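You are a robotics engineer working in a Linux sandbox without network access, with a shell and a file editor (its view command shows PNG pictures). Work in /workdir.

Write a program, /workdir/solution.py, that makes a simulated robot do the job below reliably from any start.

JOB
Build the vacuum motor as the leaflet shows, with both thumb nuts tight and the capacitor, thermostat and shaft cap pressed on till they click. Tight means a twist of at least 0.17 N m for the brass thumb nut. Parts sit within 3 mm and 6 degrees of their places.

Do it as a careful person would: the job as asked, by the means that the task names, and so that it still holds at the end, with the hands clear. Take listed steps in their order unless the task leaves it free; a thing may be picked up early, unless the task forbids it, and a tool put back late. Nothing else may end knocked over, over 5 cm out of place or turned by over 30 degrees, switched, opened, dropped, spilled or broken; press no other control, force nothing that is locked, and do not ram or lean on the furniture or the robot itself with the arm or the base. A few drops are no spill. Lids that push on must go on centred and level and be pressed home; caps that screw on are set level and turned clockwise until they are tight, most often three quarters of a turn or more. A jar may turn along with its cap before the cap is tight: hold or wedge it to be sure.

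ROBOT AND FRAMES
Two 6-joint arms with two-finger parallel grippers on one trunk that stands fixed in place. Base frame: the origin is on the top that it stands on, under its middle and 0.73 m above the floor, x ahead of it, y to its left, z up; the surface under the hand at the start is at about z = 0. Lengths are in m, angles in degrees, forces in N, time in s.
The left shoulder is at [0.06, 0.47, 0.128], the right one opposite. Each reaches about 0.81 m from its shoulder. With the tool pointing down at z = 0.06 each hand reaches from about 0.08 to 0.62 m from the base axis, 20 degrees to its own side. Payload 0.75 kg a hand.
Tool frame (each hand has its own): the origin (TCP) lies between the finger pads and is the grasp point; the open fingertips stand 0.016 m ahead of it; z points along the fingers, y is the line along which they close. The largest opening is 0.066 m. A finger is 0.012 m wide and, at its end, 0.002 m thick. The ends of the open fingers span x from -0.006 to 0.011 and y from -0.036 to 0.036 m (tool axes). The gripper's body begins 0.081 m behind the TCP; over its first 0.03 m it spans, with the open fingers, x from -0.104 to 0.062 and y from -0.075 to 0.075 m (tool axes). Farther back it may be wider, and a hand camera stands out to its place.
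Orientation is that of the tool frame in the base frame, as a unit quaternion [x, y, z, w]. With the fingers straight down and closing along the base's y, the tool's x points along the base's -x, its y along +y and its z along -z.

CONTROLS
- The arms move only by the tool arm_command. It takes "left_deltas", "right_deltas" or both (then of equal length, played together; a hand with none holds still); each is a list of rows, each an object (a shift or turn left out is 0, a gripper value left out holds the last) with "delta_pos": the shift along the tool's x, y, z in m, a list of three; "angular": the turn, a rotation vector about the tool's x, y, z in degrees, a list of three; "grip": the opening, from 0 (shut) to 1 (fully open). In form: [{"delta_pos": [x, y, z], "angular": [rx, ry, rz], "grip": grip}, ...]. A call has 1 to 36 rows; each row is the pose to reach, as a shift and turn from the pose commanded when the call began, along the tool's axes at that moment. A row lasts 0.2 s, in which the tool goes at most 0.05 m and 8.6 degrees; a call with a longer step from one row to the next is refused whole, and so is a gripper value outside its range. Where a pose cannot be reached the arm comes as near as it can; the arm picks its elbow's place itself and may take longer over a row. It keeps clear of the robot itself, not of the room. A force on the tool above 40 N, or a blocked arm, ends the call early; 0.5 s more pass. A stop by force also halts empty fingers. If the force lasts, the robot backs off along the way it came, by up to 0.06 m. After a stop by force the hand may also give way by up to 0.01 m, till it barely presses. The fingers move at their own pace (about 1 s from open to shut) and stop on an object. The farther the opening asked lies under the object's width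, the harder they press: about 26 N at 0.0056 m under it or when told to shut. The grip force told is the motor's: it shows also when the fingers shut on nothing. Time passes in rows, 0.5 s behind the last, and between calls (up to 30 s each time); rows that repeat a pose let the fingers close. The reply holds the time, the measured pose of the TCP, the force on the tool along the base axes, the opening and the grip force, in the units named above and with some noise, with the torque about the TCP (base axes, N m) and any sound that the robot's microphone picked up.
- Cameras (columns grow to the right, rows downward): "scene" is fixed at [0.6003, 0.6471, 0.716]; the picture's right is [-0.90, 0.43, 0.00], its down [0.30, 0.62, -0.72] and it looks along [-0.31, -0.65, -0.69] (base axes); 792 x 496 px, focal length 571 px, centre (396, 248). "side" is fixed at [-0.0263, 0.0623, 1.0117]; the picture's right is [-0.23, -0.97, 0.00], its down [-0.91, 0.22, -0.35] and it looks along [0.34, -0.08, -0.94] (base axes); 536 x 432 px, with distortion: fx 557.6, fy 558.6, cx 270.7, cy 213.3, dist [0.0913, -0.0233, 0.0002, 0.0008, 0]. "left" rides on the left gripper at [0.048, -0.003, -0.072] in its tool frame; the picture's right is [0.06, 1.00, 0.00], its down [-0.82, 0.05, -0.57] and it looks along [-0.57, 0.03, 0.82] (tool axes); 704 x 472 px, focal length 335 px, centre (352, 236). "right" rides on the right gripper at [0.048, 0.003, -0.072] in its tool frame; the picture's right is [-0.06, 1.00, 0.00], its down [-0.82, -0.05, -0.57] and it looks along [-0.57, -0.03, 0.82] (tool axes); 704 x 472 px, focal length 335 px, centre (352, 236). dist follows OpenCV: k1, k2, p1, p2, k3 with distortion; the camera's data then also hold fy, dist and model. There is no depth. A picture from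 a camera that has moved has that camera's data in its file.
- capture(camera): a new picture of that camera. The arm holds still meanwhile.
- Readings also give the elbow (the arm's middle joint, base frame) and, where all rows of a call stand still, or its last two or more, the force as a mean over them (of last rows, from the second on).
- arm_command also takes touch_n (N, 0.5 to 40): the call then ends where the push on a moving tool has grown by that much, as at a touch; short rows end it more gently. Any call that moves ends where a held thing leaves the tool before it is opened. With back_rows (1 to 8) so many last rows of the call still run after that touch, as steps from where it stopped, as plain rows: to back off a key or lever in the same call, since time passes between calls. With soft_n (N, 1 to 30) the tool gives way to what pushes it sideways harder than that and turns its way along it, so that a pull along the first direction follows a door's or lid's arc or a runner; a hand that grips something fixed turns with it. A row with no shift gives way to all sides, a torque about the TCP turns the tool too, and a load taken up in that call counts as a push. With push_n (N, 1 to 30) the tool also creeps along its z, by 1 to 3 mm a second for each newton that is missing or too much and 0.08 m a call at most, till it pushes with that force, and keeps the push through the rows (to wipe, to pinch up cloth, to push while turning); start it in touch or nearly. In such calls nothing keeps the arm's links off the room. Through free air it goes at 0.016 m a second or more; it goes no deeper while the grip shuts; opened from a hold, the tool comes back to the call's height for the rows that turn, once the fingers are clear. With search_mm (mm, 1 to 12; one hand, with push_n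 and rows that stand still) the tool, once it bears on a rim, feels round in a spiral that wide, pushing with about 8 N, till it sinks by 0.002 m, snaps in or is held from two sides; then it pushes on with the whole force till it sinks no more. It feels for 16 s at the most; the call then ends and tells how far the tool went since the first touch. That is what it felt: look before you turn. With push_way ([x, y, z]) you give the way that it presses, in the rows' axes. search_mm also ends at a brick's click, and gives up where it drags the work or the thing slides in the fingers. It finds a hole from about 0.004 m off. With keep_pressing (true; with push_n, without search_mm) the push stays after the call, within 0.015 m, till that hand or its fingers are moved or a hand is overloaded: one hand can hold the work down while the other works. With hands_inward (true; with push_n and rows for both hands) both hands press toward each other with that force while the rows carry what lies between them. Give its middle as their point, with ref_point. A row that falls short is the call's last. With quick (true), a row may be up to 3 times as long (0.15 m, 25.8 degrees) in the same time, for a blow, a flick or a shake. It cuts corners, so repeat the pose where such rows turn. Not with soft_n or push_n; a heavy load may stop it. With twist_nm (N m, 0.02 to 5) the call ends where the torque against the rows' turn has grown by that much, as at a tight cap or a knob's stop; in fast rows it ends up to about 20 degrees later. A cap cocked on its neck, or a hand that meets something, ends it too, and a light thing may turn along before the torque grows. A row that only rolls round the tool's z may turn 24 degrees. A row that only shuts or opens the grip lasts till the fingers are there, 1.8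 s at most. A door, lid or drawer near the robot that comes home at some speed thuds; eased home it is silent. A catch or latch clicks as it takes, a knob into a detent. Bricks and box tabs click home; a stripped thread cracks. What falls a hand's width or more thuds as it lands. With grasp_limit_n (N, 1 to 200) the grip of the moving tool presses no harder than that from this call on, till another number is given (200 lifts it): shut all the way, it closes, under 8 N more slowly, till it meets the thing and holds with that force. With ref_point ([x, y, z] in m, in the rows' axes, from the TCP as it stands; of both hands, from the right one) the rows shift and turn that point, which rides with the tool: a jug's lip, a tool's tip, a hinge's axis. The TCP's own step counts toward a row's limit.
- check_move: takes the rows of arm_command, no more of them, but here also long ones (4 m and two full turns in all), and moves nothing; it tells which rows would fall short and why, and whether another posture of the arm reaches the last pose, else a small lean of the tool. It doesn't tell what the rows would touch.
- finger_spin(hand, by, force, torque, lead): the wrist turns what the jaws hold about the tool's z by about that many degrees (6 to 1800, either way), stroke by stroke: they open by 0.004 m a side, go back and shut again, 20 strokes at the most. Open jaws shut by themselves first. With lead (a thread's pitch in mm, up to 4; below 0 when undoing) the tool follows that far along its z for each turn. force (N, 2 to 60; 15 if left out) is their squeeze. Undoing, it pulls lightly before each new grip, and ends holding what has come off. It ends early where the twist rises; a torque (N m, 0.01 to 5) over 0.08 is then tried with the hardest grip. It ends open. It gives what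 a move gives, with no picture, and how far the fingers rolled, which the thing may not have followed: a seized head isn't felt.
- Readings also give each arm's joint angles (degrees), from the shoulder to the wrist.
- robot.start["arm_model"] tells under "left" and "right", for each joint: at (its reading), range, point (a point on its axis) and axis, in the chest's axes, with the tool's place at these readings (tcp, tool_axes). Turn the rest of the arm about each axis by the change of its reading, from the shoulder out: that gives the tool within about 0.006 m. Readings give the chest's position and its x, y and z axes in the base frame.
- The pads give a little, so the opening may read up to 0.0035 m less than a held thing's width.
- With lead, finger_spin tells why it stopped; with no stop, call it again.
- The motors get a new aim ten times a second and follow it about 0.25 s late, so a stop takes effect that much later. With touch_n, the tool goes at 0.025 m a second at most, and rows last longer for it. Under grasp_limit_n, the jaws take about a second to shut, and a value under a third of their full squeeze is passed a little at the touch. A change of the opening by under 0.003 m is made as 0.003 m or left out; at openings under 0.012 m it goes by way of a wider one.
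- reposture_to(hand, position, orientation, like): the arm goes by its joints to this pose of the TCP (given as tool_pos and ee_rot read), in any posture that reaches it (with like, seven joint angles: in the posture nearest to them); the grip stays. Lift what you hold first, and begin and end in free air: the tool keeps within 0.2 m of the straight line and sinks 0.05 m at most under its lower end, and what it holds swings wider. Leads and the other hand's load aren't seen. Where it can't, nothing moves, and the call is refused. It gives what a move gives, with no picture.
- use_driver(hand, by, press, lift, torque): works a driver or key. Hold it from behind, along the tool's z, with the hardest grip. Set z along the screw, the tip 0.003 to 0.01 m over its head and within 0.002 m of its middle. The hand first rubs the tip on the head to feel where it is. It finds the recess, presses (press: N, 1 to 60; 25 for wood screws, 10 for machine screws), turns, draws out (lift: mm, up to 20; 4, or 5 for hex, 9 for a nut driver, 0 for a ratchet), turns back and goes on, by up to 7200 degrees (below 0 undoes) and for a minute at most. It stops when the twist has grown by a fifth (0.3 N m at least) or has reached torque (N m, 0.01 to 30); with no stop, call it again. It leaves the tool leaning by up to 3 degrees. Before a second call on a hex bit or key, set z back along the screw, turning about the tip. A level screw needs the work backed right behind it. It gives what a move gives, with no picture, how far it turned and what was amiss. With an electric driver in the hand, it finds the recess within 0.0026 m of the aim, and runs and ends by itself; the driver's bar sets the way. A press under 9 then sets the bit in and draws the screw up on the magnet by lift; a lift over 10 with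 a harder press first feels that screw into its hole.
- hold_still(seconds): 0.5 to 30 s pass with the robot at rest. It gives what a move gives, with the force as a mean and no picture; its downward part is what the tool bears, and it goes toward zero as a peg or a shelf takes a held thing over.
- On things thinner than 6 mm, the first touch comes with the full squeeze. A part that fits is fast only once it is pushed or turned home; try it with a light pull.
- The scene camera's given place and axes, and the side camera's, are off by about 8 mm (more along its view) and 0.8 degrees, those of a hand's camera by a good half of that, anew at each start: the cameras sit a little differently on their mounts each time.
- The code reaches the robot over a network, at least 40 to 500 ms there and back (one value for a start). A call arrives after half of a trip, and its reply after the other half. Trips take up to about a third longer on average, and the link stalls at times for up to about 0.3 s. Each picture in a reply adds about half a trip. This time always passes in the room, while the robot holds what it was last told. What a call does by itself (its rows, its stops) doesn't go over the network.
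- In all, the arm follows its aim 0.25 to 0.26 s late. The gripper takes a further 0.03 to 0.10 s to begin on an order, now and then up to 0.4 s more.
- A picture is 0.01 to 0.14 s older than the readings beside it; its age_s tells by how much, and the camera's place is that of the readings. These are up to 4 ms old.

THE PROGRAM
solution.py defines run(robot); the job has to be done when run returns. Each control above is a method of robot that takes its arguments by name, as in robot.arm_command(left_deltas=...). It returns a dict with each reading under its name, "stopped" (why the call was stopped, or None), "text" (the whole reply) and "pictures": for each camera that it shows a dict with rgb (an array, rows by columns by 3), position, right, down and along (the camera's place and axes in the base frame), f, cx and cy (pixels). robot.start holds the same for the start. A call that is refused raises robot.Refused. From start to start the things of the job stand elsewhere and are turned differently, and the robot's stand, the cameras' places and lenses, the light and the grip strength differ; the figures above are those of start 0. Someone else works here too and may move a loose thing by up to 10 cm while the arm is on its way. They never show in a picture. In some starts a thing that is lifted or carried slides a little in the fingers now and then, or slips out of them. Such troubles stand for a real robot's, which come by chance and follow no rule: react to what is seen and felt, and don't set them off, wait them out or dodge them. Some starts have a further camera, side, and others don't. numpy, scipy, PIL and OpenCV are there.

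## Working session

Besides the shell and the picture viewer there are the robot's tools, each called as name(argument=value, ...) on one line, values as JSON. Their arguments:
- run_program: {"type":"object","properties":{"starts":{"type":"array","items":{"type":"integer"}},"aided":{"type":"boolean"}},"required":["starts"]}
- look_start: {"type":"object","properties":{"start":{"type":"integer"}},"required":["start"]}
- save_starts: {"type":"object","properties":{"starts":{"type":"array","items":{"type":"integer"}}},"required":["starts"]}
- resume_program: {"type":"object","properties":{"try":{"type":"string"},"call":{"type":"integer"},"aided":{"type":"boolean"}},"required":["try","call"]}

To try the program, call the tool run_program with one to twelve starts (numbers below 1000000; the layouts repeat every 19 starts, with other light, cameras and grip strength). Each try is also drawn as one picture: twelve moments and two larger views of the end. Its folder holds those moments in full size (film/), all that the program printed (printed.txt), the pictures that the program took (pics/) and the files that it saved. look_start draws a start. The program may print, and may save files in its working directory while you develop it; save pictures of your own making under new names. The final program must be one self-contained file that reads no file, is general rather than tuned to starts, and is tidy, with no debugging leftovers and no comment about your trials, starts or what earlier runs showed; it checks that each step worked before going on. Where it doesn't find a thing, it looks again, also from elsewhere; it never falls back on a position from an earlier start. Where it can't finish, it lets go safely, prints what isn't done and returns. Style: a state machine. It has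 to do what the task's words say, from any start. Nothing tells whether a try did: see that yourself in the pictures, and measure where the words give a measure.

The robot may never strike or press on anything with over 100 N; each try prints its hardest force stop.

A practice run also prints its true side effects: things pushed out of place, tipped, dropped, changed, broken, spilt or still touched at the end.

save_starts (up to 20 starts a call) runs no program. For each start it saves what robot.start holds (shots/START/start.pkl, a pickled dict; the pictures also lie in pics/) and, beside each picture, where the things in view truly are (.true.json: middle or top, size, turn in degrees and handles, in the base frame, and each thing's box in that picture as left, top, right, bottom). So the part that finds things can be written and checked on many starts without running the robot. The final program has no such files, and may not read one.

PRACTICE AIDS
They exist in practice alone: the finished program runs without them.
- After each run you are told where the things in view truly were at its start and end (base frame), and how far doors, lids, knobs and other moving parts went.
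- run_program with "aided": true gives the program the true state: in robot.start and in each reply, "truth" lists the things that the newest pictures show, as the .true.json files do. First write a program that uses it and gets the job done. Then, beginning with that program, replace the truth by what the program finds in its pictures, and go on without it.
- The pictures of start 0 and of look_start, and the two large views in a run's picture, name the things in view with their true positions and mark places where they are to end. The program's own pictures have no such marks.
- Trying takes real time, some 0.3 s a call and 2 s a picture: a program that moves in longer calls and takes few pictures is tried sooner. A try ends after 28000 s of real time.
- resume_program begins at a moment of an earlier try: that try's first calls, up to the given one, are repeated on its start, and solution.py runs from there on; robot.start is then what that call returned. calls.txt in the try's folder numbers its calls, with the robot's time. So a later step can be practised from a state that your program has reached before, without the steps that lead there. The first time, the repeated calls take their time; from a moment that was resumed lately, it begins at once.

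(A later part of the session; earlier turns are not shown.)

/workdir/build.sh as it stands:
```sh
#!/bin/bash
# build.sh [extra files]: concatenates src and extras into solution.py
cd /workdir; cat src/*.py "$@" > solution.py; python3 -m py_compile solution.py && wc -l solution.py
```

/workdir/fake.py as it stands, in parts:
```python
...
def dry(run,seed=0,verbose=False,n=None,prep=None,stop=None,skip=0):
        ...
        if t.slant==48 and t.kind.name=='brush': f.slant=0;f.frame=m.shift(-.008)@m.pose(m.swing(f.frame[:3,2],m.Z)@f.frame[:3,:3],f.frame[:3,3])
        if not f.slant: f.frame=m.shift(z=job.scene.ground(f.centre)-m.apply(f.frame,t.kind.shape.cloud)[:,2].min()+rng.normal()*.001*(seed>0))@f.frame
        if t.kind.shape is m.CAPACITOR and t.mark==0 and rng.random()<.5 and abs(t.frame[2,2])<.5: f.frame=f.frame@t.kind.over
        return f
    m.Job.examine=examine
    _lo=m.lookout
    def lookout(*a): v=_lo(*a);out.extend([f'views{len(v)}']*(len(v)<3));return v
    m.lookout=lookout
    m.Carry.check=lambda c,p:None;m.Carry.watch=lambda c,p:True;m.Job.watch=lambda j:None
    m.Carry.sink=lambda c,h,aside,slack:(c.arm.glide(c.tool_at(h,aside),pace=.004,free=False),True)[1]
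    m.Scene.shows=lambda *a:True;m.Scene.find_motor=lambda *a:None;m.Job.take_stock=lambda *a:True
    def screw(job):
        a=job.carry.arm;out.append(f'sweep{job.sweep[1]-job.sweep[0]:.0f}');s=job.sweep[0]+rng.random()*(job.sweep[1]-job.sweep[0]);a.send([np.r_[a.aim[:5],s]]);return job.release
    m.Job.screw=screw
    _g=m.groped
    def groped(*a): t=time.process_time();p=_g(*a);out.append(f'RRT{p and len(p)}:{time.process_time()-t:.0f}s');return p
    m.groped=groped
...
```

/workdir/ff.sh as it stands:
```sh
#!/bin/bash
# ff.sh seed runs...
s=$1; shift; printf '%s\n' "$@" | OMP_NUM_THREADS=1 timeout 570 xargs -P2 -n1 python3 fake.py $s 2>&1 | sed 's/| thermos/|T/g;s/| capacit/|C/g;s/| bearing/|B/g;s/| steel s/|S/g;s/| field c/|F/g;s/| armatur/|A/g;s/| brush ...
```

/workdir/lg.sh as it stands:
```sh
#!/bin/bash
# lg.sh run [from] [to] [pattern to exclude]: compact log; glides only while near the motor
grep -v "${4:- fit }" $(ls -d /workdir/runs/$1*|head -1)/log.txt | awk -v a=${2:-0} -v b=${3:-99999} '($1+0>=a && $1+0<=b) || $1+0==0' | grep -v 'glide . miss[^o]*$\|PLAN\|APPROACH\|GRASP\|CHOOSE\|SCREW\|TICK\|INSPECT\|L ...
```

```bash
cd /workdir && sed -i 's/m.Job.watch=lambda j:None/m.Job.watch=lambda j:0/' fake.py && ./ff.sh 1 042_start19 042_start20 042_start21 042_start22 042_start23 042_start24 042_start26 042_start27 042_start29 042_start32 042_start35 042_start36 032_start6 032_start9 032_start11 032_start12 033_start14 033_start15 033_start16 033_start18 2>&1 | cut -c1-330
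```

```text
042_start20 1 cpu32 sim1075 |T l60 l10* |C l-45 l60 l10* |B r-30* |S l30* |S l20* |F l5* |A l-50* |P l10* |b r-5* |b r-10* |n r20* |n r10* |E r10* |N r10* sweep54 |N r5* sweep96 |B r10* |f r10* r10* r10* |c r5*
042_start19 1 cpu43 sim1154 |T l60 l10* |C l50 l10* |B l40* |S l30* |S l20* |F l10* |A l90 l45* |P l20* |b r-5* |b r20 r-5* |n l-70 <plan 8s> l40* RRT5:2s |n r10* |E r10* |N r10 l5* sweep96 |N r5* sweep102 |B r10* |f r10* |c r10*
042_start21 1 cpu34 sim1121 |T l50 l10* |C l-180 <plan 9s> l-40 l10* |B l40* |S l30* |S l30* |F l5* |A r45* |P l10* |b l10* |b r10 l10* |n l30* |n r20* |E l10* |N l5* sweep96 |N r10 l5* sweep66 |B r30* |f l30* |c r30*
042_start22 1 cpu32 sim1171 |T l-45 l10* |C l50 l10* |B l40* |S l30* |S l30* |F l5* |A l45* |P l10* |b l0* |b r10 l10* |n r40* |n r20* |E r40* |N r10 l5* sweep96 |N r140 r60 l5* sweep66 |B l30* |f r45* |c r30*
042_start23 1 cpu35 sim1072 |T l40 r10* |C l-5 <plan 13s> l50 r10* |B r30* |S r30* |S r45* |F l30* |A r50* |P l10 r10* |b r10* |b r0* |n r10* |n r10* |E r10* |N r5* sweep72 |N r5* sweep96 |B r10* |f r10* |c r5*
042_start24 1 cpu48 sim1143 |T l-40 l10* |C l-45 l5 <plan 9s> l-45 l10* |B l30* |S l30* |S l30* l30* |F l5* |A l-50* |P l10* |b r10* |b r10 RRT5:1s l-5* RRT4:1s |n l10* |n r10* |E r20* |N r10 l5* RRT4:0s sweep102 |N r5* sweep99 |B l10* |f r20* |c r20*
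042_start26 1 cpu21 sim1021 |T l-45 l10* |C l50 l10* |B l40* |S l30* |S l-40* |F l5* |A r45* |P l10* |b l20* |b l0* |n l10* |n r10* |E r20* |N r10 l5* sweep99 |N r5* sweep96 |B l10* |f r20* |c r20*
042_start27 1 cpu42 sim1084 |T l60 l10* |C l-180 <plan 14s> r-45 RRT3:1s r10* |B r-40* |S l30* |S r40* |F l10* |A l-80 l40* |P l20* |b r10* |b r-5* |n r20* |n r10* |E r10* |N l5* sweep96 |N r5* sweep93 |B l45* |f r10* |c r10*
042_start29 1 cpu45 sim1100 |T l60 l10* |C l45 RRT4:1s l10* RRT3:0s |B l40* |S l30* |S l45* |F l5* |A l100 l50* |P l10* |b r20* |b r10 l0* |n l20* |n r10* |E r20* |N r10 l5* sweep99 |N r10* sweep102 |B r20* |f r20* |c r20*
042_start32 1 cpu32 sim1191 |T l90 l-45 l10* |C l50 l10* |B l40* |S l30* |S l30* |F l5* |A l-80 l40* |P l10* l10* |b r10* |b r-20* |n r20* RRT3:0s |n r50* |E r20* |N r10 l10* sweep99 |N r140 r50 r5* sweep93 |B l20* |f r20* |c r20*
042_start35 1 cpu52 sim1167 |T l50 l10* |C l-140(6) <plan 7s> RRT4:2s <put_down 8s> l-45 RRT4:0s l10* |B r40* |S l30* |S l30* |F l5* |A l40* |P l10* |b r10 l10* |b r20* |n l10* RRT4:0s |n r20* |E r45* |N r10 l10* sweep51 |N r10 l5* sweep96 |B l-30* |f r30* |c r30*
042_start36 1 cpu46 sim1047 |T l50 l10* |C l5 <plan 20s> l-45 l10* |B l-40* |S l30* |S l20* |F l10* |A l40* |P l20* |b r10* |b r-20* |n l20* RRT4:0s |n r10* |E l20* |N r10 l5* sweep93 |N r5* sweep90 |B l20* |f r10* |c r10*
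032_start6 1 cpu41 sim1197 |T l50 l10* |C l45 l10* |B l40* RRT4:1s RRT3:1s |S l30* |S l30* |F l5* |A l100 r40* |P l10* |b l10* |b r10 l-5* |n l5* |n l0* |E l10* |N r10 l5* sweep105 |N r10 l5* sweep63 |B l10* |f r30* |c r50 l5*
032_start9 1 cpu43 sim1184 |T l100 <plan 6s> l50 l10* |C l100 <plan 9s> l50 l10* |B l40* |S l30* |S l30* |F l5* |A l100 l45* |P l10* |b l-5* |b r10 l-5* |n l10* |n r20* |E l20* |N l5* sweep93 |N r10 l5* sweep66 |B l5* |f r45* |c r30*
032_start11 1 cpu22 sim1062 |T l45 l10* |C l-50 l-50 l10* |B l-40* |S l30* |S l30* |F l5* |A l100 l50* |P l10* |b r10* |b r30* r30* |n l20* |n r10* |E r20* |N r10 l5* RRT4:0s sweep93 |N r5* sweep102 |B r20* |f r20* |c r20*
033_start14 1 cpu30 sim1067 |T l50 r10* |C r-50 r10* |B l40* |S l30* |S l30* |F l5* |A l100 l40* |P l10* |b r30* |b r10 l0* |n l30* |n r10* |E r20* |N l5* sweep99 |N r10* sweep96 |B r20* |f r20* |c r20*
032_start12 1 cpu36 sim1009 |T l50 l10* |C l-45 l10* |B l30* |S l30* |S l40* |F l10* |A l-50* |P l20* |b l10* |b r-5* |n r10* |n r10* |E r10* |N r10* RRT3:0s sweep42 |N r5* sweep99 |B r20* |f r20* |c r10*
033_start15 1 cpu41 sim1145 |T l-90 l-30* |C l50 l10* |B l40* |S l20* |S l30* |F l10* |A l100 l45* |P l40* |b r20* |b r10* |n r10* |n r20* |E r10 RRT4:0s l20* RRT3:0s |N r10* sweep102 |N r140 r50 RRT4:1s l5* sweep99 |B r20* |f r20* |c r20*
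033_start16 1 cpu43 sim1152 |T l50 l10* |C l-120 l-45 l10* |B r40* |S l30* |S l30* |F l5* |A l40* |P l10* |b r10 l10* |b r20* |n l10* RRT3:0s |n r20* |E r50* |N r10 l10* RRT4:0s sweep60 |N r10 l5* sweep93 |B l-30* |f r30* |c r30*
033_start18 1 cpu47 sim1180 |T l-120 r60 l10* |C l-90 <plan 9s> l50 l10* |B l40* |S l30* |S l30* |F l5* |A l-80 l40* |P l10* |b l20* |b r30 l0* |n l30* |n r20* |E l30* |N l10* sweep96 |N r10 l5* sweep69 |B r30* |f r45* |c r30*
```

```bash
cd /workdir && cat exp.py; cp -r src src_bak_045; ./build.sh harness.py exp.py; df -h . | tail -1; du -sh runs
```

```text
def PREP(job): pass
2583 solution.py
/dev/vda        252G  9.2G   73G  12% /
7.5G	runs
```

run_program(starts=[49,50,51,52,53,54,55,56,57,58,59,60])

```text
start 49: the program ran to its end; ended at 1700 s after 1045 calls; force stops 0; side effects: none; picture: runs/045_start49/film.png
truly, at the start (base frame, m): motor housing middle [0.27, 0.04, 0.092], turned -90.0 degrees; ball bearing middle [0.158, 0.048, 0.013], turned 121.0 degrees; ball bearing middle [0.17, -0.179, 0.018], turned -17.0 degrees; long steel spacer middle [0.119, 0.23, 0.016], turned -35.0 degrees; short nylon spacer middle [0.337, -0.284, 0.022], turned 54.0 degrees; long steel spacer middle [0.279, 0.429, 0.016], turned -170.0 degrees; short nylon spacer middle [0.215, -0.152, 0.022], turned 176.0 degrees; field coil middle [0.389, 0.41, 0.03], turned -27.0 degrees; armature middle [0.421, 0.039, 0.03], turned 18.0 degrees; brush plate middle [0.416, 0.264, 0.029], turned 92.0 degrees; carbon brush middle [0.331, -0.115, 0.021], turned 14.0 degrees; carbon brush middle [0.449, -0.085, 0.021], turned -42.0 degrees; end bracket middle [0.385, -0.11, 0.019], turned -90.0 degrees; cooling fan middle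 [0.366, -0.208, 0.024], turned 12.0 degrees; brass thumb nut middle [0.215, -0.198, 0.023], turned 175.0 degrees; brass thumb nut middle [0.401, -0.281, 0.023], turned 168.0 degrees
truly, at the end (base frame, m): motor housing middle [0.271, 0.04, 0.092], turned -90.0 degrees; ball bearing middle [0.272, 0.041, 0.164], turned -25.0 degrees; long steel spacer middle [0.272, 0.078, 0.072], turned -120.0 degrees; short nylon spacer middle [0.271, 0.003, 0.142], turned 87.0 degrees; long steel spacer middle [0.271, 0.002, 0.072], turned 19.0 degrees; short nylon spacer middle [0.272, 0.078, 0.142], turned -169.0 degrees; field coil middle [0.272, 0.04, 0.099], turned -91.0 degrees; armature middle [0.272, 0.041, 0.124], turned 167.0 degrees; brush plate middle [0.271, 0.041, 0.127], turned 90.0 degrees; carbon brush middle [0.239, 0.041, 0.142], turned 90.0 degrees; carbon brush middle [0.303, 0.041, 0.142], turned -90.0 degrees; end bracket middle [0.271, 0.041, 0.159], turned -90.0 degrees; cooling fan middle [0.272, 0.041, 0.182], turned 43.0 degrees; brass thumb nut middle [0.272, 0.078, 0.169], turned -144.0 degrees; brass thumb nut middle [0.271, 0.002, 0.169], turned -148.0 degrees; red shaft cap middle [0.272, 0.041, 0.202], turned -46.0 degrees
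The motor is built.
calls 1045 t 1699.5

start 50: the program ran to its end; ended at 1888 s after 1188 calls; force stops 0; side effects: none; picture: runs/045_start50/film.png
truly, at the start (base frame, m): motor housing middle [0.32, -0.01, 0.092], turned -90.0 degrees; ball bearing middle [0.193, -0.014, 0.006], turned -62.0 degrees; ball bearing middle [0.208, -0.139, 0.013], turned 110.0 degrees; long steel spacer middle [0.246, 0.253, 0.028], turned 127.0 degrees; short nylon spacer middle [0.329, -0.404, 0.01], turned 86.0 degrees; long steel spacer middle [0.192, 0.364, 0.016], turned 12.0 degrees; short nylon spacer middle [0.496, -0.313, 0.022], turned 179.0 degrees; field coil middle [0.448, 0.326, 0.03], turned 163.0 degrees; armature middle [0.456, 0.011, 0.031], turned -169.0 degrees; brush plate middle [0.451, 0.174, 0.029], turned -97.0 degrees; carbon brush middle [0.318, 0.19, 0.021], turned 124.0 degrees; carbon brush middle [0.377, -0.227, 0.021], turned -9.0 degrees; end bracket middle [0.468, -0.125, 0.019], turned 92.0 degrees; cooling fan middle [0.402, -0.4, 0.02], turned 173.0 degrees; brass thumb nut middle [0.476, -0.268, 0.023], turned 161.0 degrees; brass thumb nut middle [0.376, -0.288, 0.023], turned -132.0 degrees
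truly, at the end (base frame, m): motor housing middle [0.321, -0.01, 0.092], turned -90.0 degrees; ball bearing middle [0.321, -0.01, 0.062], turned -105.0 degrees; ball bearing middle [0.321, -0.009, 0.164], turned -5.0 degrees; long steel spacer middle [0.321, 0.028, 0.072], turned -134.0 degrees; short nylon spacer middle [0.32, -0.048, 0.142], turned -160.0 degrees; long steel spacer middle [0.321, -0.048, 0.072], turned 158.0 degrees; short nylon spacer middle [0.32, 0.028, 0.142], turned -131.0 degrees; field coil middle [0.32, -0.009, 0.099], turned 90.0 degrees; armature middle [0.321, -0.009, 0.124], turned 62.0 degrees; brush plate middle [0.321, -0.009, 0.127], turned -90.0 degrees; carbon brush middle [0.289, -0.009, 0.142], turned 90.0 degrees; carbon brush middle [0.353, -0.009, 0.142], turned -90.0 degrees; end bracket middle [0.321, -0.009, 0.159], turned 90.0 degrees; cooling fan middle [0.321, -0.01, 0.182], turned -42.0 degrees; brass thumb nut middle [0.321, -0.048, 0.169], turned 142.0 degrees; brass thumb nut middle [0.321, 0.028, 0.169], turned -101.0 degrees
TROUBLE 353 brush plate approach the part is not where it was
The motor is built.
calls 1188 t 1888.0

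start 51: the program ran to its end; ended at 2203 s after 1270 calls; force stops 0; side effects: none; picture: runs/045_start51/film.png
truly, at the start (base frame, m): motor housing middle [0.27, 0.04, 0.092], turned -90.0 degrees; ball bearing middle [0.156, 0.128, 0.013], turned -24.0 degrees; ball bearing middle [0.258, 0.15, 0.018], turned -54.0 degrees; long steel spacer middle [0.219, 0.43, 0.016], turned 118.0 degrees; short nylon spacer middle [0.344, -0.208, 0.022], turned 139.0 degrees; long steel spacer middle [0.148, 0.34, 0.016], turned -47.0 degrees; short nylon spacer middle [0.307, -0.353, 0.008], turned 176.0 degrees; field coil middle [0.431, 0.356, 0.03], turned -179.0 degrees; armature middle [0.385, 0.161, 0.03], turned -162.0 degrees; brush plate middle [0.41, 0.255, 0.029], turned -90.0 degrees; carbon brush middle [0.274, -0.179, 0.021], turned 111.0 degrees; carbon brush middle [0.355, -0.099, 0.021], turned 17.0 degrees; end bracket middle [0.425, -0.036, 0.019], turned 73.0 degrees; cooling fan middle [0.373, -0.289, 0.024], turned -163.0 degrees; brass thumb nut middle [0.119, -0.102, 0.011], turned -46.0 degrees; brass thumb nut middle [0.261, -0.137, 0.023], turned -100.0 degrees
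truly, at the end (base frame, m): motor housing middle [0.271, 0.04, 0.092], turned -91.0 degrees; ball bearing middle [0.271, 0.04, 0.164], turned 95.0 degrees; long steel spacer middle [0.27, 0.002, 0.072], turned 16.0 degrees; short nylon spacer middle [0.272, 0.079, 0.142], turned -179.0 degrees; long steel spacer middle [0.271, 0.078, 0.072], turned 24.0 degrees; short nylon spacer middle [0.27, 0.003, 0.142], turned 164.0 degrees; field coil middle [0.271, 0.039, 0.099], turned 89.0 degrees; armature middle [0.271, 0.04, 0.124], turned -2.0 degrees; brush plate middle [0.272, 0.04, 0.127], turned -91.0 degrees; carbon brush middle [0.303, 0.039, 0.142], turned -91.0 degrees; carbon brush middle [0.239, 0.041, 0.142], turned 89.0 degrees; end bracket middle [0.271, 0.041, 0.159], turned 89.0 degrees; cooling fan middle [0.271, 0.04, 0.182], turned -136.0 degrees; brass thumb nut middle [0.27, 0.002, 0.169], turned 49.0 degrees; brass thumb nut middle [0.271, 0.078, 0.169], turned -150.0 degrees; red shaft cap middle [0.271, 0.04, 0.202], turned -120.0 degrees
TROUBLE 206 steel spacer grasp the arm was stopped
TROUBLE 331 field coil grasp the part slipped
TROUBLE 406 field coil release the way is out of reach
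The motor is built.
Not confirmed: the field coil was fitted, but not seen in its place afterwards.
calls 1270 t 2203.4

start 52: the program ran to its end; ended at 1842 s after 1109 calls; force stops 0; side effects: none; picture: runs/045_start52/film.png
truly, at the start (base frame, m): motor housing middle [0.32, 0.04, 0.092], turned -90.0 degrees; ball bearing middle [0.229, 0.15, 0.018], turned -40.0 degrees; ball bearing middle [0.379, -0.255, 0.018], turned 65.0 degrees; long steel spacer middle [0.219, 0.359, 0.028], turned 8.0 degrees; short nylon spacer middle [0.461, -0.258, 0.022], turned -76.0 degrees; long steel spacer middle [0.236, 0.313, 0.028], turned -78.0 degrees; short nylon spacer middle [0.245, -0.166, 0.022], turned -143.0 degrees; field coil middle [0.391, 0.439, 0.025], turned 99.0 degrees; armature middle [0.482, 0.091, 0.03], turned 139.0 degrees; brush plate middle [0.377, 0.257, 0.029], turned -136.0 degrees; carbon brush middle [0.466, 0.002, 0.021], turned -155.0 degrees; carbon brush middle [0.371, -0.175, 0.021], turned 152.0 degrees; end bracket middle [0.485, -0.16, 0.019], turned 82.0 degrees; cooling fan middle [0.321, -0.354, 0.017], turned -108.0 degrees; brass thumb nut middle [0.243, -0.083, 0.023], turned -163.0 degrees; brass thumb nut middle [0.407, -0.337, 0.023], turned -38.0 degrees
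truly, at the end (base frame, m): motor housing middle [0.321, 0.038, 0.092], turned -92.0 degrees; ball bearing middle [0.321, 0.038, 0.062], turned 93.0 degrees; ball bearing middle [0.321, 0.039, 0.164], turned 97.0 degrees; long steel spacer middle [0.319, 0.0, 0.072], turned 144.0 degrees; short nylon spacer middle [0.32, 0.001, 0.142], turned -45.0 degrees; long steel spacer middle [0.323, 0.076, 0.072], turned 0.0 degrees; short nylon spacer middle [0.323, 0.075, 0.142], turned -131.0 degrees; field coil middle [0.321, 0.037, 0.099], turned 88.0 degrees; armature middle [0.321, 0.038, 0.124], turned -22.0 degrees; brush plate middle [0.322, 0.037, 0.127], turned -92.0 degrees; carbon brush middle [0.29, 0.039, 0.142], turned 87.0 degrees; carbon brush middle [0.354, 0.036, 0.142], turned -92.0 degrees; end bracket middle [0.321, 0.039, 0.159], turned 88.0 degrees; cooling fan middle [0.321, 0.038, 0.182], turned 42.0 degrees; brass thumb nut middle [0.323, 0.076, 0.169], turned -135.0 degrees; brass thumb nut middle [0.32, 0.0, 0.169], turned -41.0 degrees
TROUBLE 315 armature approach the part is not where it was
The motor is built.
calls 1109 t 1842.1

start 53: the program ran to its end; ended at 2292 s after 1261 calls; force stops 0; side effects: none; picture: runs/045_start53/film.png
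truly, at the start (base frame, m): motor housing middle [0.339, -0.004, 0.092], turned 139.0 degrees; ball bearing middle [0.174, -0.152, 0.018], turned -74.0 degrees; ball bearing middle [0.17, -0.207, 0.018], turned 110.0 degrees; long steel spacer middle [0.249, 0.303, 0.028], turned -97.0 degrees; short nylon spacer middle [0.221, -0.05, 0.022], turned -93.0 degrees; long steel spacer middle [0.193, 0.362, 0.028], turned -180.0 degrees; short nylon spacer middle [0.345, -0.291, 0.022], turned -138.0 degrees; field coil middle [0.31, 0.265, 0.03], turned -90.0 degrees; armature middle [0.274, 0.122, 0.031], turned -6.0 degrees; brush plate middle [0.41, 0.205, 0.029], turned -90.0 degrees; carbon brush middle [0.281, -0.135, 0.021], turned 42.0 degrees; carbon brush middle [0.285, -0.19, 0.021], turned -90.0 degrees; end bracket middle [0.414, -0.201, 0.019], turned 29.0 degrees; cooling fan middle [0.271, -0.375, 0.024], turned 144.0 degrees; brass thumb nut middle [0.203, 0.021, 0.023], turned -70.0 degrees; brass thumb nut middle [0.125, -0.109, 0.011], turned 179.0 degrees
truly, at the end (base frame, m): motor housing middle [0.34, -0.006, 0.092], turned 137.0 degrees; ball bearing middle [0.34, -0.006, 0.062], turned -28.0 degrees; ball bearing middle [0.341, -0.006, 0.164], turned 88.0 degrees; long steel spacer middle [0.368, -0.032, 0.072], turned -112.0 degrees; short nylon spacer middle [0.368, -0.032, 0.142], turned -62.0 degrees; long steel spacer middle [0.313, 0.02, 0.072], turned 40.0 degrees; short nylon spacer middle [0.313, 0.02, 0.142], turned -147.0 degrees; field coil middle [0.34, -0.005, 0.099], turned -43.0 degrees; armature middle [0.34, -0.006, 0.124], turned -65.0 degrees; brush plate middle [0.341, -0.006, 0.127], turned 137.0 degrees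; carbon brush middle [0.363, 0.018, 0.142], turned -42.0 degrees; carbon brush middle [0.319, -0.029, 0.142], turned 138.0 degrees; end bracket middle [0.341, -0.006, 0.159], turned 136.0 degrees; cooling fan middle [0.341, -0.006, 0.182], turned -179.0 degrees; brass thumb nut middle [0.368, -0.032, 0.169], turned -46.0 degrees; brass thumb nut middle [0.313, 0.02, 0.169], turned 155.0 degrees
TROUBLE 369 armature approach the part is not where it was
TROUBLE 920 thumb nut bring the part slipped
The motor is built.
calls 1261 t 2291.7

start 54: the program ran to its end; ended at 2119 s after 1248 calls; force stops 0; side effects: none; picture: runs/045_start54/film.png
truly, at the start (base frame, m): motor housing middle [0.364, 0.051, 0.092], turned -177.0 degrees; ball bearing middle [0.249, -0.047, 0.018], turned -29.0 degrees; ball bearing middle [0.156, -0.015, 0.012], turned -123.0 degrees; long steel spacer middle [0.279, 0.397, 0.028], turned 59.0 degrees; short nylon spacer middle [0.24, 0.013, 0.022], turned -122.0 degrees; long steel spacer middle [0.141, 0.278, 0.016], turned -89.0 degrees; short nylon spacer middle [0.334, -0.267, 0.022], turned 173.0 degrees; field coil middle [0.31, 0.315, 0.03], turned -90.0 degrees; armature middle [0.279, 0.229, 0.031], turned -100.0 degrees; brush plate middle [0.41, 0.255, 0.029], turned -90.0 degrees; carbon brush middle [0.44, -0.071, 0.021], turned 177.0 degrees; carbon brush middle [0.316, -0.162, 0.021], turned 127.0 degrees; end bracket middle [0.385, -0.11, 0.019], turned -90.0 degrees; cooling fan middle [0.268, -0.28, 0.024], turned -163.0 degrees; brass thumb nut middle [0.374, -0.276, 0.023], turned -12.0 degrees; brass thumb nut middle [0.267, -0.335, 0.023], turned 177.0 degrees
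truly, at the end (base frame, m): motor housing middle [0.363, 0.049, 0.092], turned -175.0 degrees; ball bearing middle [0.364, 0.049, 0.062], turned -62.0 degrees; long steel spacer middle [0.326, 0.046, 0.072], turned -93.0 degrees; short nylon spacer middle [0.402, 0.052, 0.142], turned -86.0 degrees; short nylon spacer middle [0.325, 0.047, 0.142], turned -160.0 degrees; field coil middle [0.363, 0.049, 0.099], turned 3.0 degrees; armature middle [0.364, 0.05, 0.124], turned 49.0 degrees; brush plate middle [0.363, 0.05, 0.127], turned -176.0 degrees; carbon brush middle [0.361, 0.082, 0.142], turned 5.0 degrees; carbon brush middle [0.366, 0.018, 0.142], turned -176.0 degrees; end bracket middle [0.363, 0.05, 0.159], turned -176.0 degrees; cooling fan middle [0.363, 0.05, 0.182], turned 95.0 degrees; brass thumb nut middle [0.401, 0.052, 0.169], turned 71.0 degrees; brass thumb nut middle [0.326, 0.046, 0.169], turned -114.0 degrees; red shaft cap middle [0.364, 0.05, 0.202], turned 73.0 degrees; yellow capacitor middle [0.386, 0.092, 0.068], turned 5.0 degrees
TROUBLE 1175 shaft cap approach the arm was stopped
The motor is built.
calls 1248 t 2119.4

start 55: the program ran to its end; ended at 1769 s after 1054 calls; force stops 0; side effects: none; picture: runs/045_start55/film.png
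truly, at the start (base frame, m): motor housing middle [0.32, -0.01, 0.092], turned -90.0 degrees; ball bearing middle [0.354, 0.232, 0.018], turned -73.0 degrees; ball bearing middle [0.208, 0.012, 0.013], turned 95.0 degrees; long steel spacer middle [0.327, 0.363, 0.028], turned 124.0 degrees; short nylon spacer middle [0.237, -0.222, 0.022], turned 1.0 degrees; long steel spacer middle [0.265, 0.337, 0.028], turned -148.0 degrees; short nylon spacer middle [0.202, -0.116, 0.01], turned 32.0 degrees; field coil middle [0.429, 0.335, 0.03], turned -53.0 degrees; armature middle [0.324, 0.159, 0.031], turned -175.0 degrees; brush plate middle [0.46, 0.205, 0.029], turned -90.0 degrees; carbon brush middle [0.51, -0.201, 0.021], turned -174.0 degrees; carbon brush middle [0.453, -0.07, 0.021], turned 173.0 degrees; end bracket middle [0.456, 0.035, 0.019], turned -107.0 degrees; cooling fan middle [0.322, -0.386, 0.024], turned -178.0 degrees; brass thumb nut middle [0.269, -0.186, 0.023], turned -107.0 degrees; brass thumb nut middle [0.377, -0.243, 0.023], turned 133.0 degrees
truly, at the end (base frame, m): motor housing middle [0.32, -0.009, 0.092], turned -90.0 degrees; ball bearing middle [0.32, -0.01, 0.164], turned -101.0 degrees; ball bearing middle [0.32, -0.009, 0.062], turned -87.0 degrees; long steel spacer middle [0.32, -0.048, 0.072], turned 74.0 degrees; short nylon spacer middle [0.32, -0.046, 0.142], turned -6.0 degrees; long steel spacer middle [0.32, 0.029, 0.072], turned 73.0 degrees; short nylon spacer middle [0.32, 0.029, 0.142], turned -7.0 degrees; field coil middle [0.32, -0.008, 0.099], turned -90.0 degrees; armature middle [0.32, -0.009, 0.124], turned 53.0 degrees; brush plate middle [0.319, -0.008, 0.127], turned -90.0 degrees; carbon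 brush middle [0.351, -0.009, 0.142], turned -89.0 degrees; carbon brush middle [0.287, -0.008, 0.142], turned 90.0 degrees; end bracket middle [0.319, -0.01, 0.159], turned -91.0 degrees; cooling fan middle [0.32, -0.01, 0.182], turned -136.0 degrees; brass thumb nut middle [0.32, 0.029, 0.169], turned -57.0 degrees; brass thumb nut middle [0.32, -0.047, 0.169], turned 163.0 degrees
TROUBLE 119 capacitor approach the part is not where it was
The motor is built.
calls 1054 t 1769.4

start 56: the program ran to its end; ended at 2116 s after 1244 calls; force stops 0; side effects: none; picture: runs/045_start56/film.png
truly, at the start (base frame, m): motor housing middle [0.32, 0.09, 0.092], turned -90.0 degrees; ball bearing middle [0.233, 0.23, 0.018], turned -117.0 degrees; ball bearing middle [0.381, -0.152, 0.018], turned -9.0 degrees; long steel spacer middle [0.204, 0.273, 0.016], turned -54.0 degrees; short nylon spacer middle [0.202, -0.176, 0.01], turned -2.0 degrees; long steel spacer middle [0.181, 0.33, 0.016], turned -133.0 degrees; short nylon spacer middle [0.392, -0.235, 0.022], turned -3.0 degrees; field coil middle [0.416, 0.466, 0.03], turned 126.0 degrees; armature middle [0.44, 0.068, 0.031], turned -138.0 degrees; brush plate middle [0.46, 0.305, 0.029], turned -90.0 degrees; carbon brush middle [0.331, -0.12, 0.021], turned 24.0 degrees; carbon brush middle [0.499, 0.05, 0.021], turned -12.0 degrees; end bracket middle [0.435, -0.06, 0.019], turned -90.0 degrees; cooling fan middle [0.463, -0.167, 0.024], turned -145.0 degrees; brass thumb nut middle [0.223, -0.116, 0.023], turned 67.0 degrees; brass thumb nut middle [0.324, -0.271, 0.023], turned -15.0 degrees
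truly, at the end (base frame, m): motor housing middle [0.322, 0.089, 0.092], turned -92.0 degrees; ball bearing middle [0.322, 0.089, 0.062], turned -148.0 degrees; ball bearing middle [0.322, 0.088, 0.164], turned 144.0 degrees; long steel spacer middle [0.324, 0.126, 0.072], turned 82.0 degrees; short nylon spacer middle [0.324, 0.126, 0.142], turned -80.0 degrees; long steel spacer middle [0.321, 0.05, 0.072], turned 28.0 degrees; short nylon spacer middle [0.321, 0.05, 0.142], turned 16.0 degrees; field coil middle [0.323, 0.088, 0.099], turned 88.0 degrees; armature middle [0.323, 0.088, 0.124], turned -27.0 degrees; brush plate middle [0.323, 0.088, 0.127], turned -92.0 degrees; carbon brush middle [0.291, 0.089, 0.142], turned 88.0 degrees; carbon brush middle [0.355, 0.087, 0.142], turned -92.0 degrees; end bracket middle [0.323, 0.088, 0.159], turned -92.0 degrees; cooling fan middle [0.322, 0.088, 0.182], turned 0.0 degrees; brass thumb nut middle [0.324, 0.127, 0.169], turned 90.0 degrees; brass thumb nut middle [0.321, 0.051, 0.169], turned 15.0 degrees
TROUBLE 567 nylon spacer bring the part slipped
The motor is built.
calls 1244 t 2116.2

start 57: the program ran to its end; ended at 2685 s after 1573 calls; force stops 0; side effects: none; picture: runs/045_start57/film.png
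truly, at the start (base frame, m): motor housing middle [0.32, -0.01, 0.092], turned -90.0 degrees; ball bearing middle [0.201, 0.069, 0.006], turned 59.0 degrees; ball bearing middle [0.335, -0.269, 0.018], turned -4.0 degrees; long steel spacer middle [0.164, 0.183, 0.016], turned -170.0 degrees; short nylon spacer middle [0.385, -0.265, 0.022], turned 82.0 degrees; long steel spacer middle [0.225, 0.331, 0.028], turned 29.0 degrees; short nylon spacer middle [0.205, -0.022, 0.008], turned 90.0 degrees; field coil middle [0.38, 0.355, 0.03], turned -152.0 degrees; armature middle [0.347, 0.14, 0.03], turned 137.0 degrees; brush plate middle [0.46, 0.205, 0.029], turned -90.0 degrees; carbon brush middle [0.367, -0.181, 0.021], turned -65.0 degrees; carbon brush middle [0.482, 0.014, 0.021], turned 124.0 degrees; end bracket middle [0.435, -0.16, 0.019], turned -90.0 degrees; cooling fan middle [0.368, -0.362, 0.024], turned 114.0 degrees; brass thumb nut middle [0.44, -0.28, 0.023], turned -44.0 degrees; brass thumb nut middle [0.495, -0.297, 0.023], turned 94.0 degrees
truly, at the end (base frame, m): motor housing middle [0.32, -0.01, 0.092], turned -91.0 degrees; ball bearing middle [0.32, -0.01, 0.062], turned 77.0 degrees; ball bearing middle [0.32, -0.01, 0.164], turned 29.0 degrees; long steel spacer middle [0.32, 0.028, 0.072], turned -55.0 degrees; short nylon spacer middle [0.32, -0.048, 0.142], turned 104.0 degrees; long steel spacer middle [0.32, -0.048, 0.072], turned 111.0 degrees; short nylon spacer middle [0.32, 0.028, 0.142], turned -75.0 degrees; field coil middle [0.319, -0.009, 0.099], turned 89.0 degrees; armature middle [0.32, -0.009, 0.124], turned 68.0 degrees; brush plate middle [0.32, -0.009, 0.127], turned -91.0 degrees; carbon brush middle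 [0.288, -0.009, 0.142], turned 90.0 degrees; carbon brush middle [0.352, -0.009, 0.142], turned -91.0 degrees; end bracket middle [0.32, -0.01, 0.159], turned 89.0 degrees; cooling fan middle [0.32, -0.01, 0.182], turned 134.0 degrees; brass thumb nut middle [0.321, 0.028, 0.169], turned -17.0 degrees; brass thumb nut middle [0.32, -0.048, 0.169], turned 117.0 degrees
TROUBLE 310 armature approach the part is not where it was
TROUBLE 362 armature bring the part slipped
TROUBLE 569 brush bring the part slipped
TROUBLE 747 end bracket bring the part slipped
TROUBLE 1155 thumb nut screw the nut is not between the fingers
The motor is built.
calls 1573 t 2685.3

start 58: the program ran to its end; ended at 2523 s after 1242 calls; force stops 0; side effects: none; picture: runs/045_start58/film.png
truly, at the start (base frame, m): motor housing middle [0.27, -0.01, 0.092], turned -90.0 degrees; ball bearing middle [0.158, -0.193, 0.013], turned -160.0 degrees; ball bearing middle [0.155, -0.026, 0.012], turned 162.0 degrees; long steel spacer middle [0.238, 0.392, 0.016], turned 98.0 degrees; short nylon spacer middle [0.155, -0.247, 0.01], turned -107.0 degrees; long steel spacer middle [0.132, 0.336, 0.016], turned -179.0 degrees; short nylon spacer middle [0.366, -0.295, 0.022], turned -13.0 degrees; field coil middle [0.341, 0.307, 0.03], turned -19.0 degrees; armature middle [0.442, 0.053, 0.031], turned 163.0 degrees; brush plate middle [0.41, 0.205, 0.029], turned -90.0 degrees; carbon brush middle [0.454, -0.006, 0.021], turned -5.0 degrees; carbon brush middle [0.306, -0.125, 0.021], turned -165.0 degrees; end bracket middle [0.405, -0.118, 0.019], turned -73.0 degrees; cooling fan middle [0.298, -0.389, 0.024], turned 42.0 degrees; brass thumb nut middle [0.225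, -0.169, 0.023], turned 87.0 degrees; brass thumb nut middle [0.411, -0.25, 0.023], turned -48.0 degrees
truly, at the end (base frame, m): motor housing middle [0.271, -0.01, 0.092], turned -90.0 degrees; ball bearing middle [0.27, -0.011, 0.164], turned 61.0 degrees; ball bearing middle [0.27, -0.01, 0.062], turned 133.0 degrees; long steel spacer middle [0.27, -0.049, 0.072], turned -69.0 degrees; short nylon spacer middle [0.271, 0.028, 0.142], turned 47.0 degrees; long steel spacer middle [0.27, 0.027, 0.072], turned -77.0 degrees; short nylon spacer middle [0.27, -0.048, 0.142], turned 18.0 degrees; field coil middle [0.271, -0.011, 0.099], turned -90.0 degrees; armature middle [0.27, -0.011, 0.124], turned -24.0 degrees; brush plate middle [0.271, -0.011, 0.127], turned -90.0 degrees; carbon brush middle [0.302, -0.012, 0.142], turned -90.0 degrees; carbon brush middle [0.238, -0.012, 0.142], turned 90.0 degrees; end bracket middle [0.27, -0.011, 0.159], turned -90.0 degrees; cooling fan middle [0.27, -0.011, 0.182], turned 90.0 degrees; brass thumb nut middle [0.271, 0.028, 0.169], turned 83.0 degrees; brass thumb nut middle [0.271, -0.048, 0.169], turned -16.0 degrees
TROUBLE 127 capacitor approach the arm was stopped
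TROUBLE 258 bearing grasp the part is not in the fingers
The motor is built.
calls 1242 t 2522.9

start 59: the program ran to its end; ended at 1464 s after 799 calls; force stops 0; side effects: mo thermostat on the floor; picture: runs/045_start59/film.png
truly, at the start (base frame, m): motor housing middle [0.318, 0.085, 0.092], turned -90.0 degrees; ball bearing middle [0.28, 0.214, 0.018], turned -18.0 degrees; ball bearing middle [0.374, -0.283, 0.018], turned 163.0 degrees; long steel spacer middle [0.175, 0.339, 0.016], turned -57.0 degrees; short nylon spacer middle [0.258, -0.179, 0.022], turned 114.0 degrees; long steel spacer middle [0.233, 0.31, 0.028], turned 87.0 degrees; short nylon spacer middle [0.398, -0.225, 0.022], turned 7.0 degrees; field coil middle [0.365, 0.412, 0.03], turned -96.0 degrees; armature middle [0.359, -0.046, 0.031], turned -71.0 degrees; brush plate middle [0.458, 0.3, 0.029], turned -90.0 degrees; carbon brush middle [0.345, 0.279, 0.021], turned -30.0 degrees; carbon brush middle [0.428, -0.134, 0.021], turned -139.0 degrees; end bracket middle [0.471, 0.138, 0.019], turned -107.0 degrees; cooling fan middle [0.331, -0.159, 0.024], turned 30.0 degrees; brass thumb nut middle [0.225, -0.065, 0.023], turned -51.0 degrees; brass thumb nut middle [0.484, -0.182, 0.023], turned 90.0 degrees
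truly, at the end (base frame, m): motor housing middle [0.318, 0.085, 0.092], turned -90.0 degrees; ball bearing middle [0.28, 0.214, 0.018], turned -18.0 degrees; ball bearing middle [0.374, -0.283, 0.018], turned 163.0 degrees; long steel spacer middle [0.175, 0.339, 0.016], turned -57.0 degrees; short nylon spacer middle [0.258, -0.179, 0.022], turned 114.0 degrees; long steel spacer middle [0.233, 0.31, 0.028], turned 87.0 degrees; short nylon spacer middle [0.398, -0.225, 0.022], turned 7.0 degrees; field coil middle [0.365, 0.412, 0.03], turned -96.0 degrees; armature middle [0.359, -0.046, 0.031], turned -71.0 degrees; brush plate middle [0.458, 0.3, 0.029], turned -90.0 degrees; carbon brush middle [0.345, 0.279, 0.021], turned -30.0 degrees; carbon brush middle [0.428, -0.134, 0.021], turned -139.0 degrees; end bracket middle [0.471, 0.138, 0.019], turned -107.0 degrees; cooling fan middle [0.331, -0.159, 0.024], turned 30.0 degrees; brass thumb nut middle [0.225, -0.065, 0.023], turned -51.0 degrees; brass thumb nut middle [0.484, -0.182, 0.023], turned 90.0 degrees
TROUBLE 72 thermostat put_down the part slipped
TROUBLE 155 thermostat choose the part was not found
TROUBLE 233 thermostat choose the part was not found
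TROUBLE 315 thermostat choose the part was not found
TROUBLE 397 thermostat choose the part was not found
TROUBLE 475 thermostat choose the part was not found
TROUBLE 553 thermostat choose the part was not found
TROUBLE 635 thermostat choose the part was not found
TROUBLE 717 thermostat choose the part was not found
TROUBLE 797 thermostat choose the part was not found
Stopped, since the part was not found. Not fitted: thermostat, capacitor, bearing, steel spacer, steel spacer, field coil, armature, brush plate, brush, brush, nylon spacer, nylon spacer, end bracket, thumb nut, thumb nut, bearing, fan, shaft cap.
calls 799 t 1464.3

start 60: the program ran to its end; ended at 2175 s after 1117 calls; force stops 0; side effects: none; picture: runs/045_start60/film.png
truly, at the start (base frame, m): motor housing middle [0.32, 0.09, 0.092], turned -90.0 degrees; ball bearing middle [0.314, -0.121, 0.018], turned 101.0 degrees; ball bearing middle [0.26, -0.15, 0.018], turned -99.0 degrees; long steel spacer middle [0.199, 0.258, 0.016], turned -114.0 degrees; short nylon spacer middle [0.444, -0.141, 0.022], turned -106.0 degrees; long steel spacer middle [0.215, 0.499, 0.016], turned -164.0 degrees; short nylon spacer middle [0.34, -0.269, 0.022], turned -117.0 degrees; field coil middle [0.392, 0.413, 0.03], turned 44.0 degrees; armature middle [0.344, 0.24, 0.031], turned 171.0 degrees; brush plate middle [0.463, 0.149, 0.029], turned 176.0 degrees; carbon brush middle [0.447, 0.052, 0.021], turned -121.0 degrees; carbon brush middle [0.378, -0.114, 0.021], turned 70.0 degrees; end bracket middle [0.426, -0.039, 0.019], turned -147.0 degrees; cooling fan middle [0.442, -0.214, 0.024], turned 144.0 degrees; brass thumb nut middle [0.361, -0.159, 0.023], turned -90.0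 degrees; brass thumb nut middle [0.395, -0.33, 0.011], turned -110.0 degrees
truly, at the end (base frame, m): motor housing middle [0.32, 0.089, 0.092], turned -91.0 degrees; ball bearing middle [0.32, 0.089, 0.062], turned -14.0 degrees; ball bearing middle [0.32, 0.089, 0.164], turned -92.0 degrees; long steel spacer middle [0.322, 0.127, 0.072], turned 150.0 degrees; short nylon spacer middle [0.32, 0.128, 0.142], turned 5.0 degrees; short nylon spacer middle [0.319, 0.052, 0.142], turned -89.0 degrees; field coil middle [0.32, 0.089, 0.099], turned -91.0 degrees; armature middle [0.32, 0.089, 0.124], turned 53.0 degrees; brush plate middle [0.32, 0.088, 0.127], turned -92.0 degrees; carbon brush middle [0.288, 0.089, 0.142], turned 88.0 degrees; carbon brush middle [0.352, 0.087, 0.142], turned -92.0 degrees; end bracket middle [0.32, 0.09, 0.159], turned -92.0 degrees; cooling fan middle [0.32, 0.089, 0.182], turned 88.0 degrees; brass thumb nut middle [0.321, 0.127, 0.169], turned -28.0 degrees; brass thumb nut middle [0.319, 0.051, 0.169], turned 158.0 degrees; red shaft cap middle [0.32, 0.089, 0.202], turned 75.0 degrees
The motor is built.
calls 1117 t 2174.4
```

```bash
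cd /workdir; for r in runs/045_*; do grep -h "  ! " $r/log.txt | grep -v "heard: snap\|heard: click" | sed "s|^|${r:9} |" | cut -c1-260; done; W=200 ./lg.sh 045_start59 50 75 NOTHING | head -30; grep -h "ended\|cpu" runs/045_start59/log.txt | tail -2; for r in runs/045_*; do tail -1 $r/log.txt; done
```

```text
start51 206 406s   ! arm_command None ["left hand out of reach, approached as far as the arm can: row 2 (row 2: the arm would meet the robot's body; short by 0.008 m and 0.0 degrees)"]
start51 331 632s   ! arm_command stopped in row 7 (left hand): the held thing left the tool; the commanded pose is now the measured one ['stopped in row 7 (left hand): the held thing left the tool; the commanded pose is now the measured one']
start53 920 1716s   ! arm_command stopped in row 7 (left hand): the held thing left the tool; the commanded pose is now the measured one ['stopped in row 7 (left hand): the held thing left the tool; the commanded pose is now the measured one']
start54 1175 2003s   ! arm_command stopped in row 6 (right hand): the arm was blocked; the commanded pose is now the measured one ['the right forearm leant on something, up to 14 N', 'stopped in row 6 (right hand): the arm was blocked; the commanded pose is no
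start54 1176 2004s   ! reposture_to None ['the right forearm leant on something, up to 5 N']
start56 567 1066s   ! arm_command stopped in row 10 (left hand): the held thing left the tool; the commanded pose is now the measured one ['stopped in row 10 (left hand): the held thing left the tool; the commanded pose is now the measured one']
start57 362 674s   ! arm_command stopped in row 6 (left hand): the held thing left the tool; the commanded pose is now the measured one ['heard: thud', 'stopped in row 6 (left hand): the held thing left the tool; the commanded pose is now the measured one']
start57 569 1040s   ! arm_command stopped in row 19 (right hand): the held thing left the tool; the commanded pose is now the measured one ['heard: thud', 'stopped in row 19 (right hand): the held thing left the tool; the commanded pose is now the measured one
start57 747 1381s   ! arm_command stopped in row 6 (right hand): the held thing left the tool; the commanded pose is now the measured one ['stopped in row 6 (right hand): the held thing left the tool; the commanded pose is now the measured one']
start58 127 293s   ! arm_command None ["left hand out of reach, approached as far as the arm can: row 10 (row 10: the arm would meet the robot's body; short by 0.003 m and 0.0 degrees)"]
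start59 72 150s   ! arm_command stopped in row 30 (left hand): the held thing left the tool; the commanded pose is now the measured one ['heard: thud', 'stopped in row 30 (left hand): the held thing left the tool; the commanded pose is now the measured one']
start59 73 151s   ! arm_command None ['heard: thud, thud']
0 0s SURVEY thermostat cpu2 13:52 66MB
60 96s move left lean 50 15.6 cost 3.7 [172. 180. 0.]
64 133s seen thermostat q1.66 lead 1.00 n0 at [185.8 253.8 5.4] moved [0.3 -0.1 -2.] 1deg tilt 90 
69 140s gripped miss [0. -0.7 4.] w14.8
71 143s fit l n1 0.62 shown 0.73 d [-0.2 0.2 -0.6]
71 143s fit l n1 0.62 shown 0.73 d [-0.3 0.3 -0.8]
71 143s CHECK held [3.5 -0.3 -0.4] [-0.7 -1.2 0.] w14.8 
71 143s PUT_DOWN thermostat cpu71 13:59 183MB
72 150s ! arm_command stopped in row 30 (left hand): the held thing left the tool; the commanded pose is now the measured one ['heard: thud', 'stopped in row 30 (left hand): the held thing left the to
72 150s TROUBLE the part slipped
72 150s RECOVER thermostat cpu72 13:59 183MB
73 151s ! arm_command None ['heard: thud, thud']
797 1433s RECOVER thermostat cpu1517 14:51 247MB
799 1464s REPORT thermostat cpu1517 14:51 247MB
1045 1700s REPORT  cpu270 14:36 206MB
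1188 1888s REPORT  cpu314 14:42 175MB
1270 2203s REPORT  cpu482 14:48 228MB
1109 1842s REPORT  cpu331 14:40 186MB
1261 2292s REPORT  cpu344 14:45 187MB
1248 2119s REPORT  cpu356 14:45 182MB
1054 1769s REPORT  cpu351 14:39 171MB
1244 2116s REPORT  cpu388 14:46 191MB
1573 2685s REPORT  cpu602 14:56 196MB
1242 2523s REPORT  cpu424 14:51 195MB
799 1464s REPORT thermostat cpu1517 14:51 247MB
1117 2174s REPORT  cpu374 14:46 193MB
```

```bash
cd /workdir && ./sm.sh 045_start49 045_start50 045_start51 045_start52 045_start53 045_start54 045_start55 045_start56 045_start57 045_start58 045_start60 | grep -v "^[0-9]*-[0-9]* [0-9]\{1,2\}s " | cut -c1-220
```

```text
== 045_start49
0-106 192s thermosta: l40 l10* I sL p12 p17 + +
106-177 121s capacitor: l-45 l-45 l10* I ssswL p12 p17 + +
591-779 290s thumb nut: r10 l5* I L C C C C C C C C C T C T + -
779-946 230s thumb nut: r5* I sL C C C C C C C C C T C T - +
== 045_start50
0-112 201s thermosta: l50 l10* I sL p12 p17 + +
112-165 103s capacitor: l50 l10* I L p12 p17 + +
346-435 145s brush pla: l20* [353!e part is not where it was] l-20* I I I sL + +
603-914 395s thumb nut: r10* I sL C C W C C C C C C C C C C C C C C C C C C C T - +
914-1088 239s thumb nut: r5* I sL C C C C C C C C C T C T - +
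== 045_start51
0-107 217s thermosta: l90 slid l-30* slid I W w slid wL p12 + +
107-165 112s capacitor: l45 l50 slid l10* I L p12 p17 + +
197-281 157s steel spa: l30* [206 None ["left hand out of reach, approached as far as the arm ] [206!the arm was stopped] l-40* I L - +
319-488 282s field coi: l5* [331 stopped in row 7 (left hand): the held thing left the tool; ] [331!the part slipped] l-180* I L [406!the way is out of reach]
488-551 147s armature: l-80 l40* I I L - - +
758-952 284s thumb nut: r10 l10* I L C C C C C C C C C T C T + -
952-1165 336s thumb nut: r140 r50 r5* I L C C C C C C C C C T C T - +
== 045_start52
0-110 201s thermosta: l50 r10* I L p12 p17 + +
110-170 139s capacitor: l-80 r-50 r10* I sL p12 p17 p22 + +
311-413 193s armature: l100 [315!e part is not where it was] l-80 l45* slid I W w slid ww I L - +
641-811 240s thumb nut: l10* I L C C C C C C C C T C T + -
811-1008 258s thumb nut: r5* I L C C C T C C C C C C C T C T - +
== 045_start53
0-141 272s thermosta: l-90 l-40 l10* I W wwssL p12 p17 + +
141-194 105s capacitor: l-110 slid l-30* I L p12 p17 + +
339-445 201s armature: l100 l100 slid l45* [369!e part is not where it was] l-50* I I L + +
618-679 124s end brack: r10 v l20* I I L + +
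679-867 285s thumb nut: r10* I L C C C C C C C C C T C T - +
867-1162 493s thumb nut: r140 slid r45 l5* slid [920 stopped in row 7 (left hand): the held thing left the tool; ] [920!the part slipped] l60 l5* I L C C C C C C C C C T C T + -
== 045_start54
0-128 242s thermosta: l140 v l50 v l10* I ssL p12 p17 p22 + +
128-204 145s capacitor: l-120 l-45 v l-50 v l10* I L p12 p17 + +
617-892 413s thumb nut: r10 l10* I L C C C C C C C C C C C C C C T C T C T + -
892-1094 295s thumb nut: r10 l5* I L C C C C C C C C C T C T C T + -
1164-1244 136s shaft cap: r30* v [1175 stopped in row 6 (right hand): the arm was blocked; the comm] [1175!the arm was stopped] [1176 None ['the right forearm leant on something, up to 5 N']] r-30* I L p12 + +
== 045_start55
0-110 199s thermosta: l-50 l10* I L p12 p17 + +
110-213 208s capacitor: l5 [119!e part is not where it was] l-45 r10* I sL p12 p17 p22 + +
606-793 271s thumb nut: r10 l5* I L C C C C C C C C C T + -
793-953 231s thumb nut: r5* I w W wL C C C C C C C C C T - +
== 045_start56
0-133 264s thermosta: l-130 slid r50 l10* I L p12 p17 p22 + +
133-210 157s capacitor: l-90 l-180 l-45 l10* I L p12 p17 p22 + +
359-428 135s armature: l-80 l-80 l40* I I sL - - +
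554-639 148s nylon spa: l30* [567 stopped in row 10 (left hand): the held thing left the tool;] [567!the part slipped] l10* I L + +
707-882 249s thumb nut: l10* I sL C C C C C C C C C T C T + -
882-1136 343s thumb nut: r10 l5* I L C C C C C C C C C C C C C C T C T + -
== 045_start57
0-109 202s thermosta: l60 l10* I L p12 p17 + +
304-457 277s armature: l100 [310!e part is not where it was] l-50* slid [362 stopped in row 6 (left hand): the held thing left the tool; ] [362!the part slipped] l50* I I w W wwL - +
533-642 197s brush: r20 slid r-5* [569 stopped in row 19 (right hand): the held thing left the tool] [569!the part slipped] r-20* I W w slid W W wsL + +
642-697 126s nylon spa: l-70 l40* I L + +
728-832 174s end brack: r10* v v [747 stopped in row 6 (right hand): the held thing left the tool;] [747!the part slipped] r-10* v I I L slid w + +
832-1316 766s thumb nut: r10* I sL C C C C C C C C C C C C C C C C C C C C C C C [1155!is not between the fingers] C C T C T C T - +
1316-1470 222s thumb nut: r5* I sL C C C C C C C C T C T - +
== 045_start58
0-120 262s thermosta: l-90 l-30* slid I sswL p12 + +
120-239 280s capacitor: l-40 [127 None ["left hand out of reach, approached as far as the arm ] [127!the arm was stopped] l140 l50 v r10* I L p12 p17 + +
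239-333 204s bearing: r-45* v [258!part is not in the fingers] l45* I L + +
700-997 500s thumb nut: r10* I w W wssswsswssswL C C C C C C C C C C C C C C C C T C T - +
997-1142 260s thumb nut: r5* I L C C C C C C C C T - +
== 045_start60
0-109 216s thermosta: l-45 l10* I L p12 p17 + +
303-350 104s armature: l45* l45* I I L - - +
427-478 102s brush: r10 l0* I L + +
580-765 313s thumb nut: r10 l5* slid I L C C C C C C C C C T C T + -
765-1011 474s thumb nut: r140 r60 l5* I L C C C C C C C C C C C C C C T + -
```

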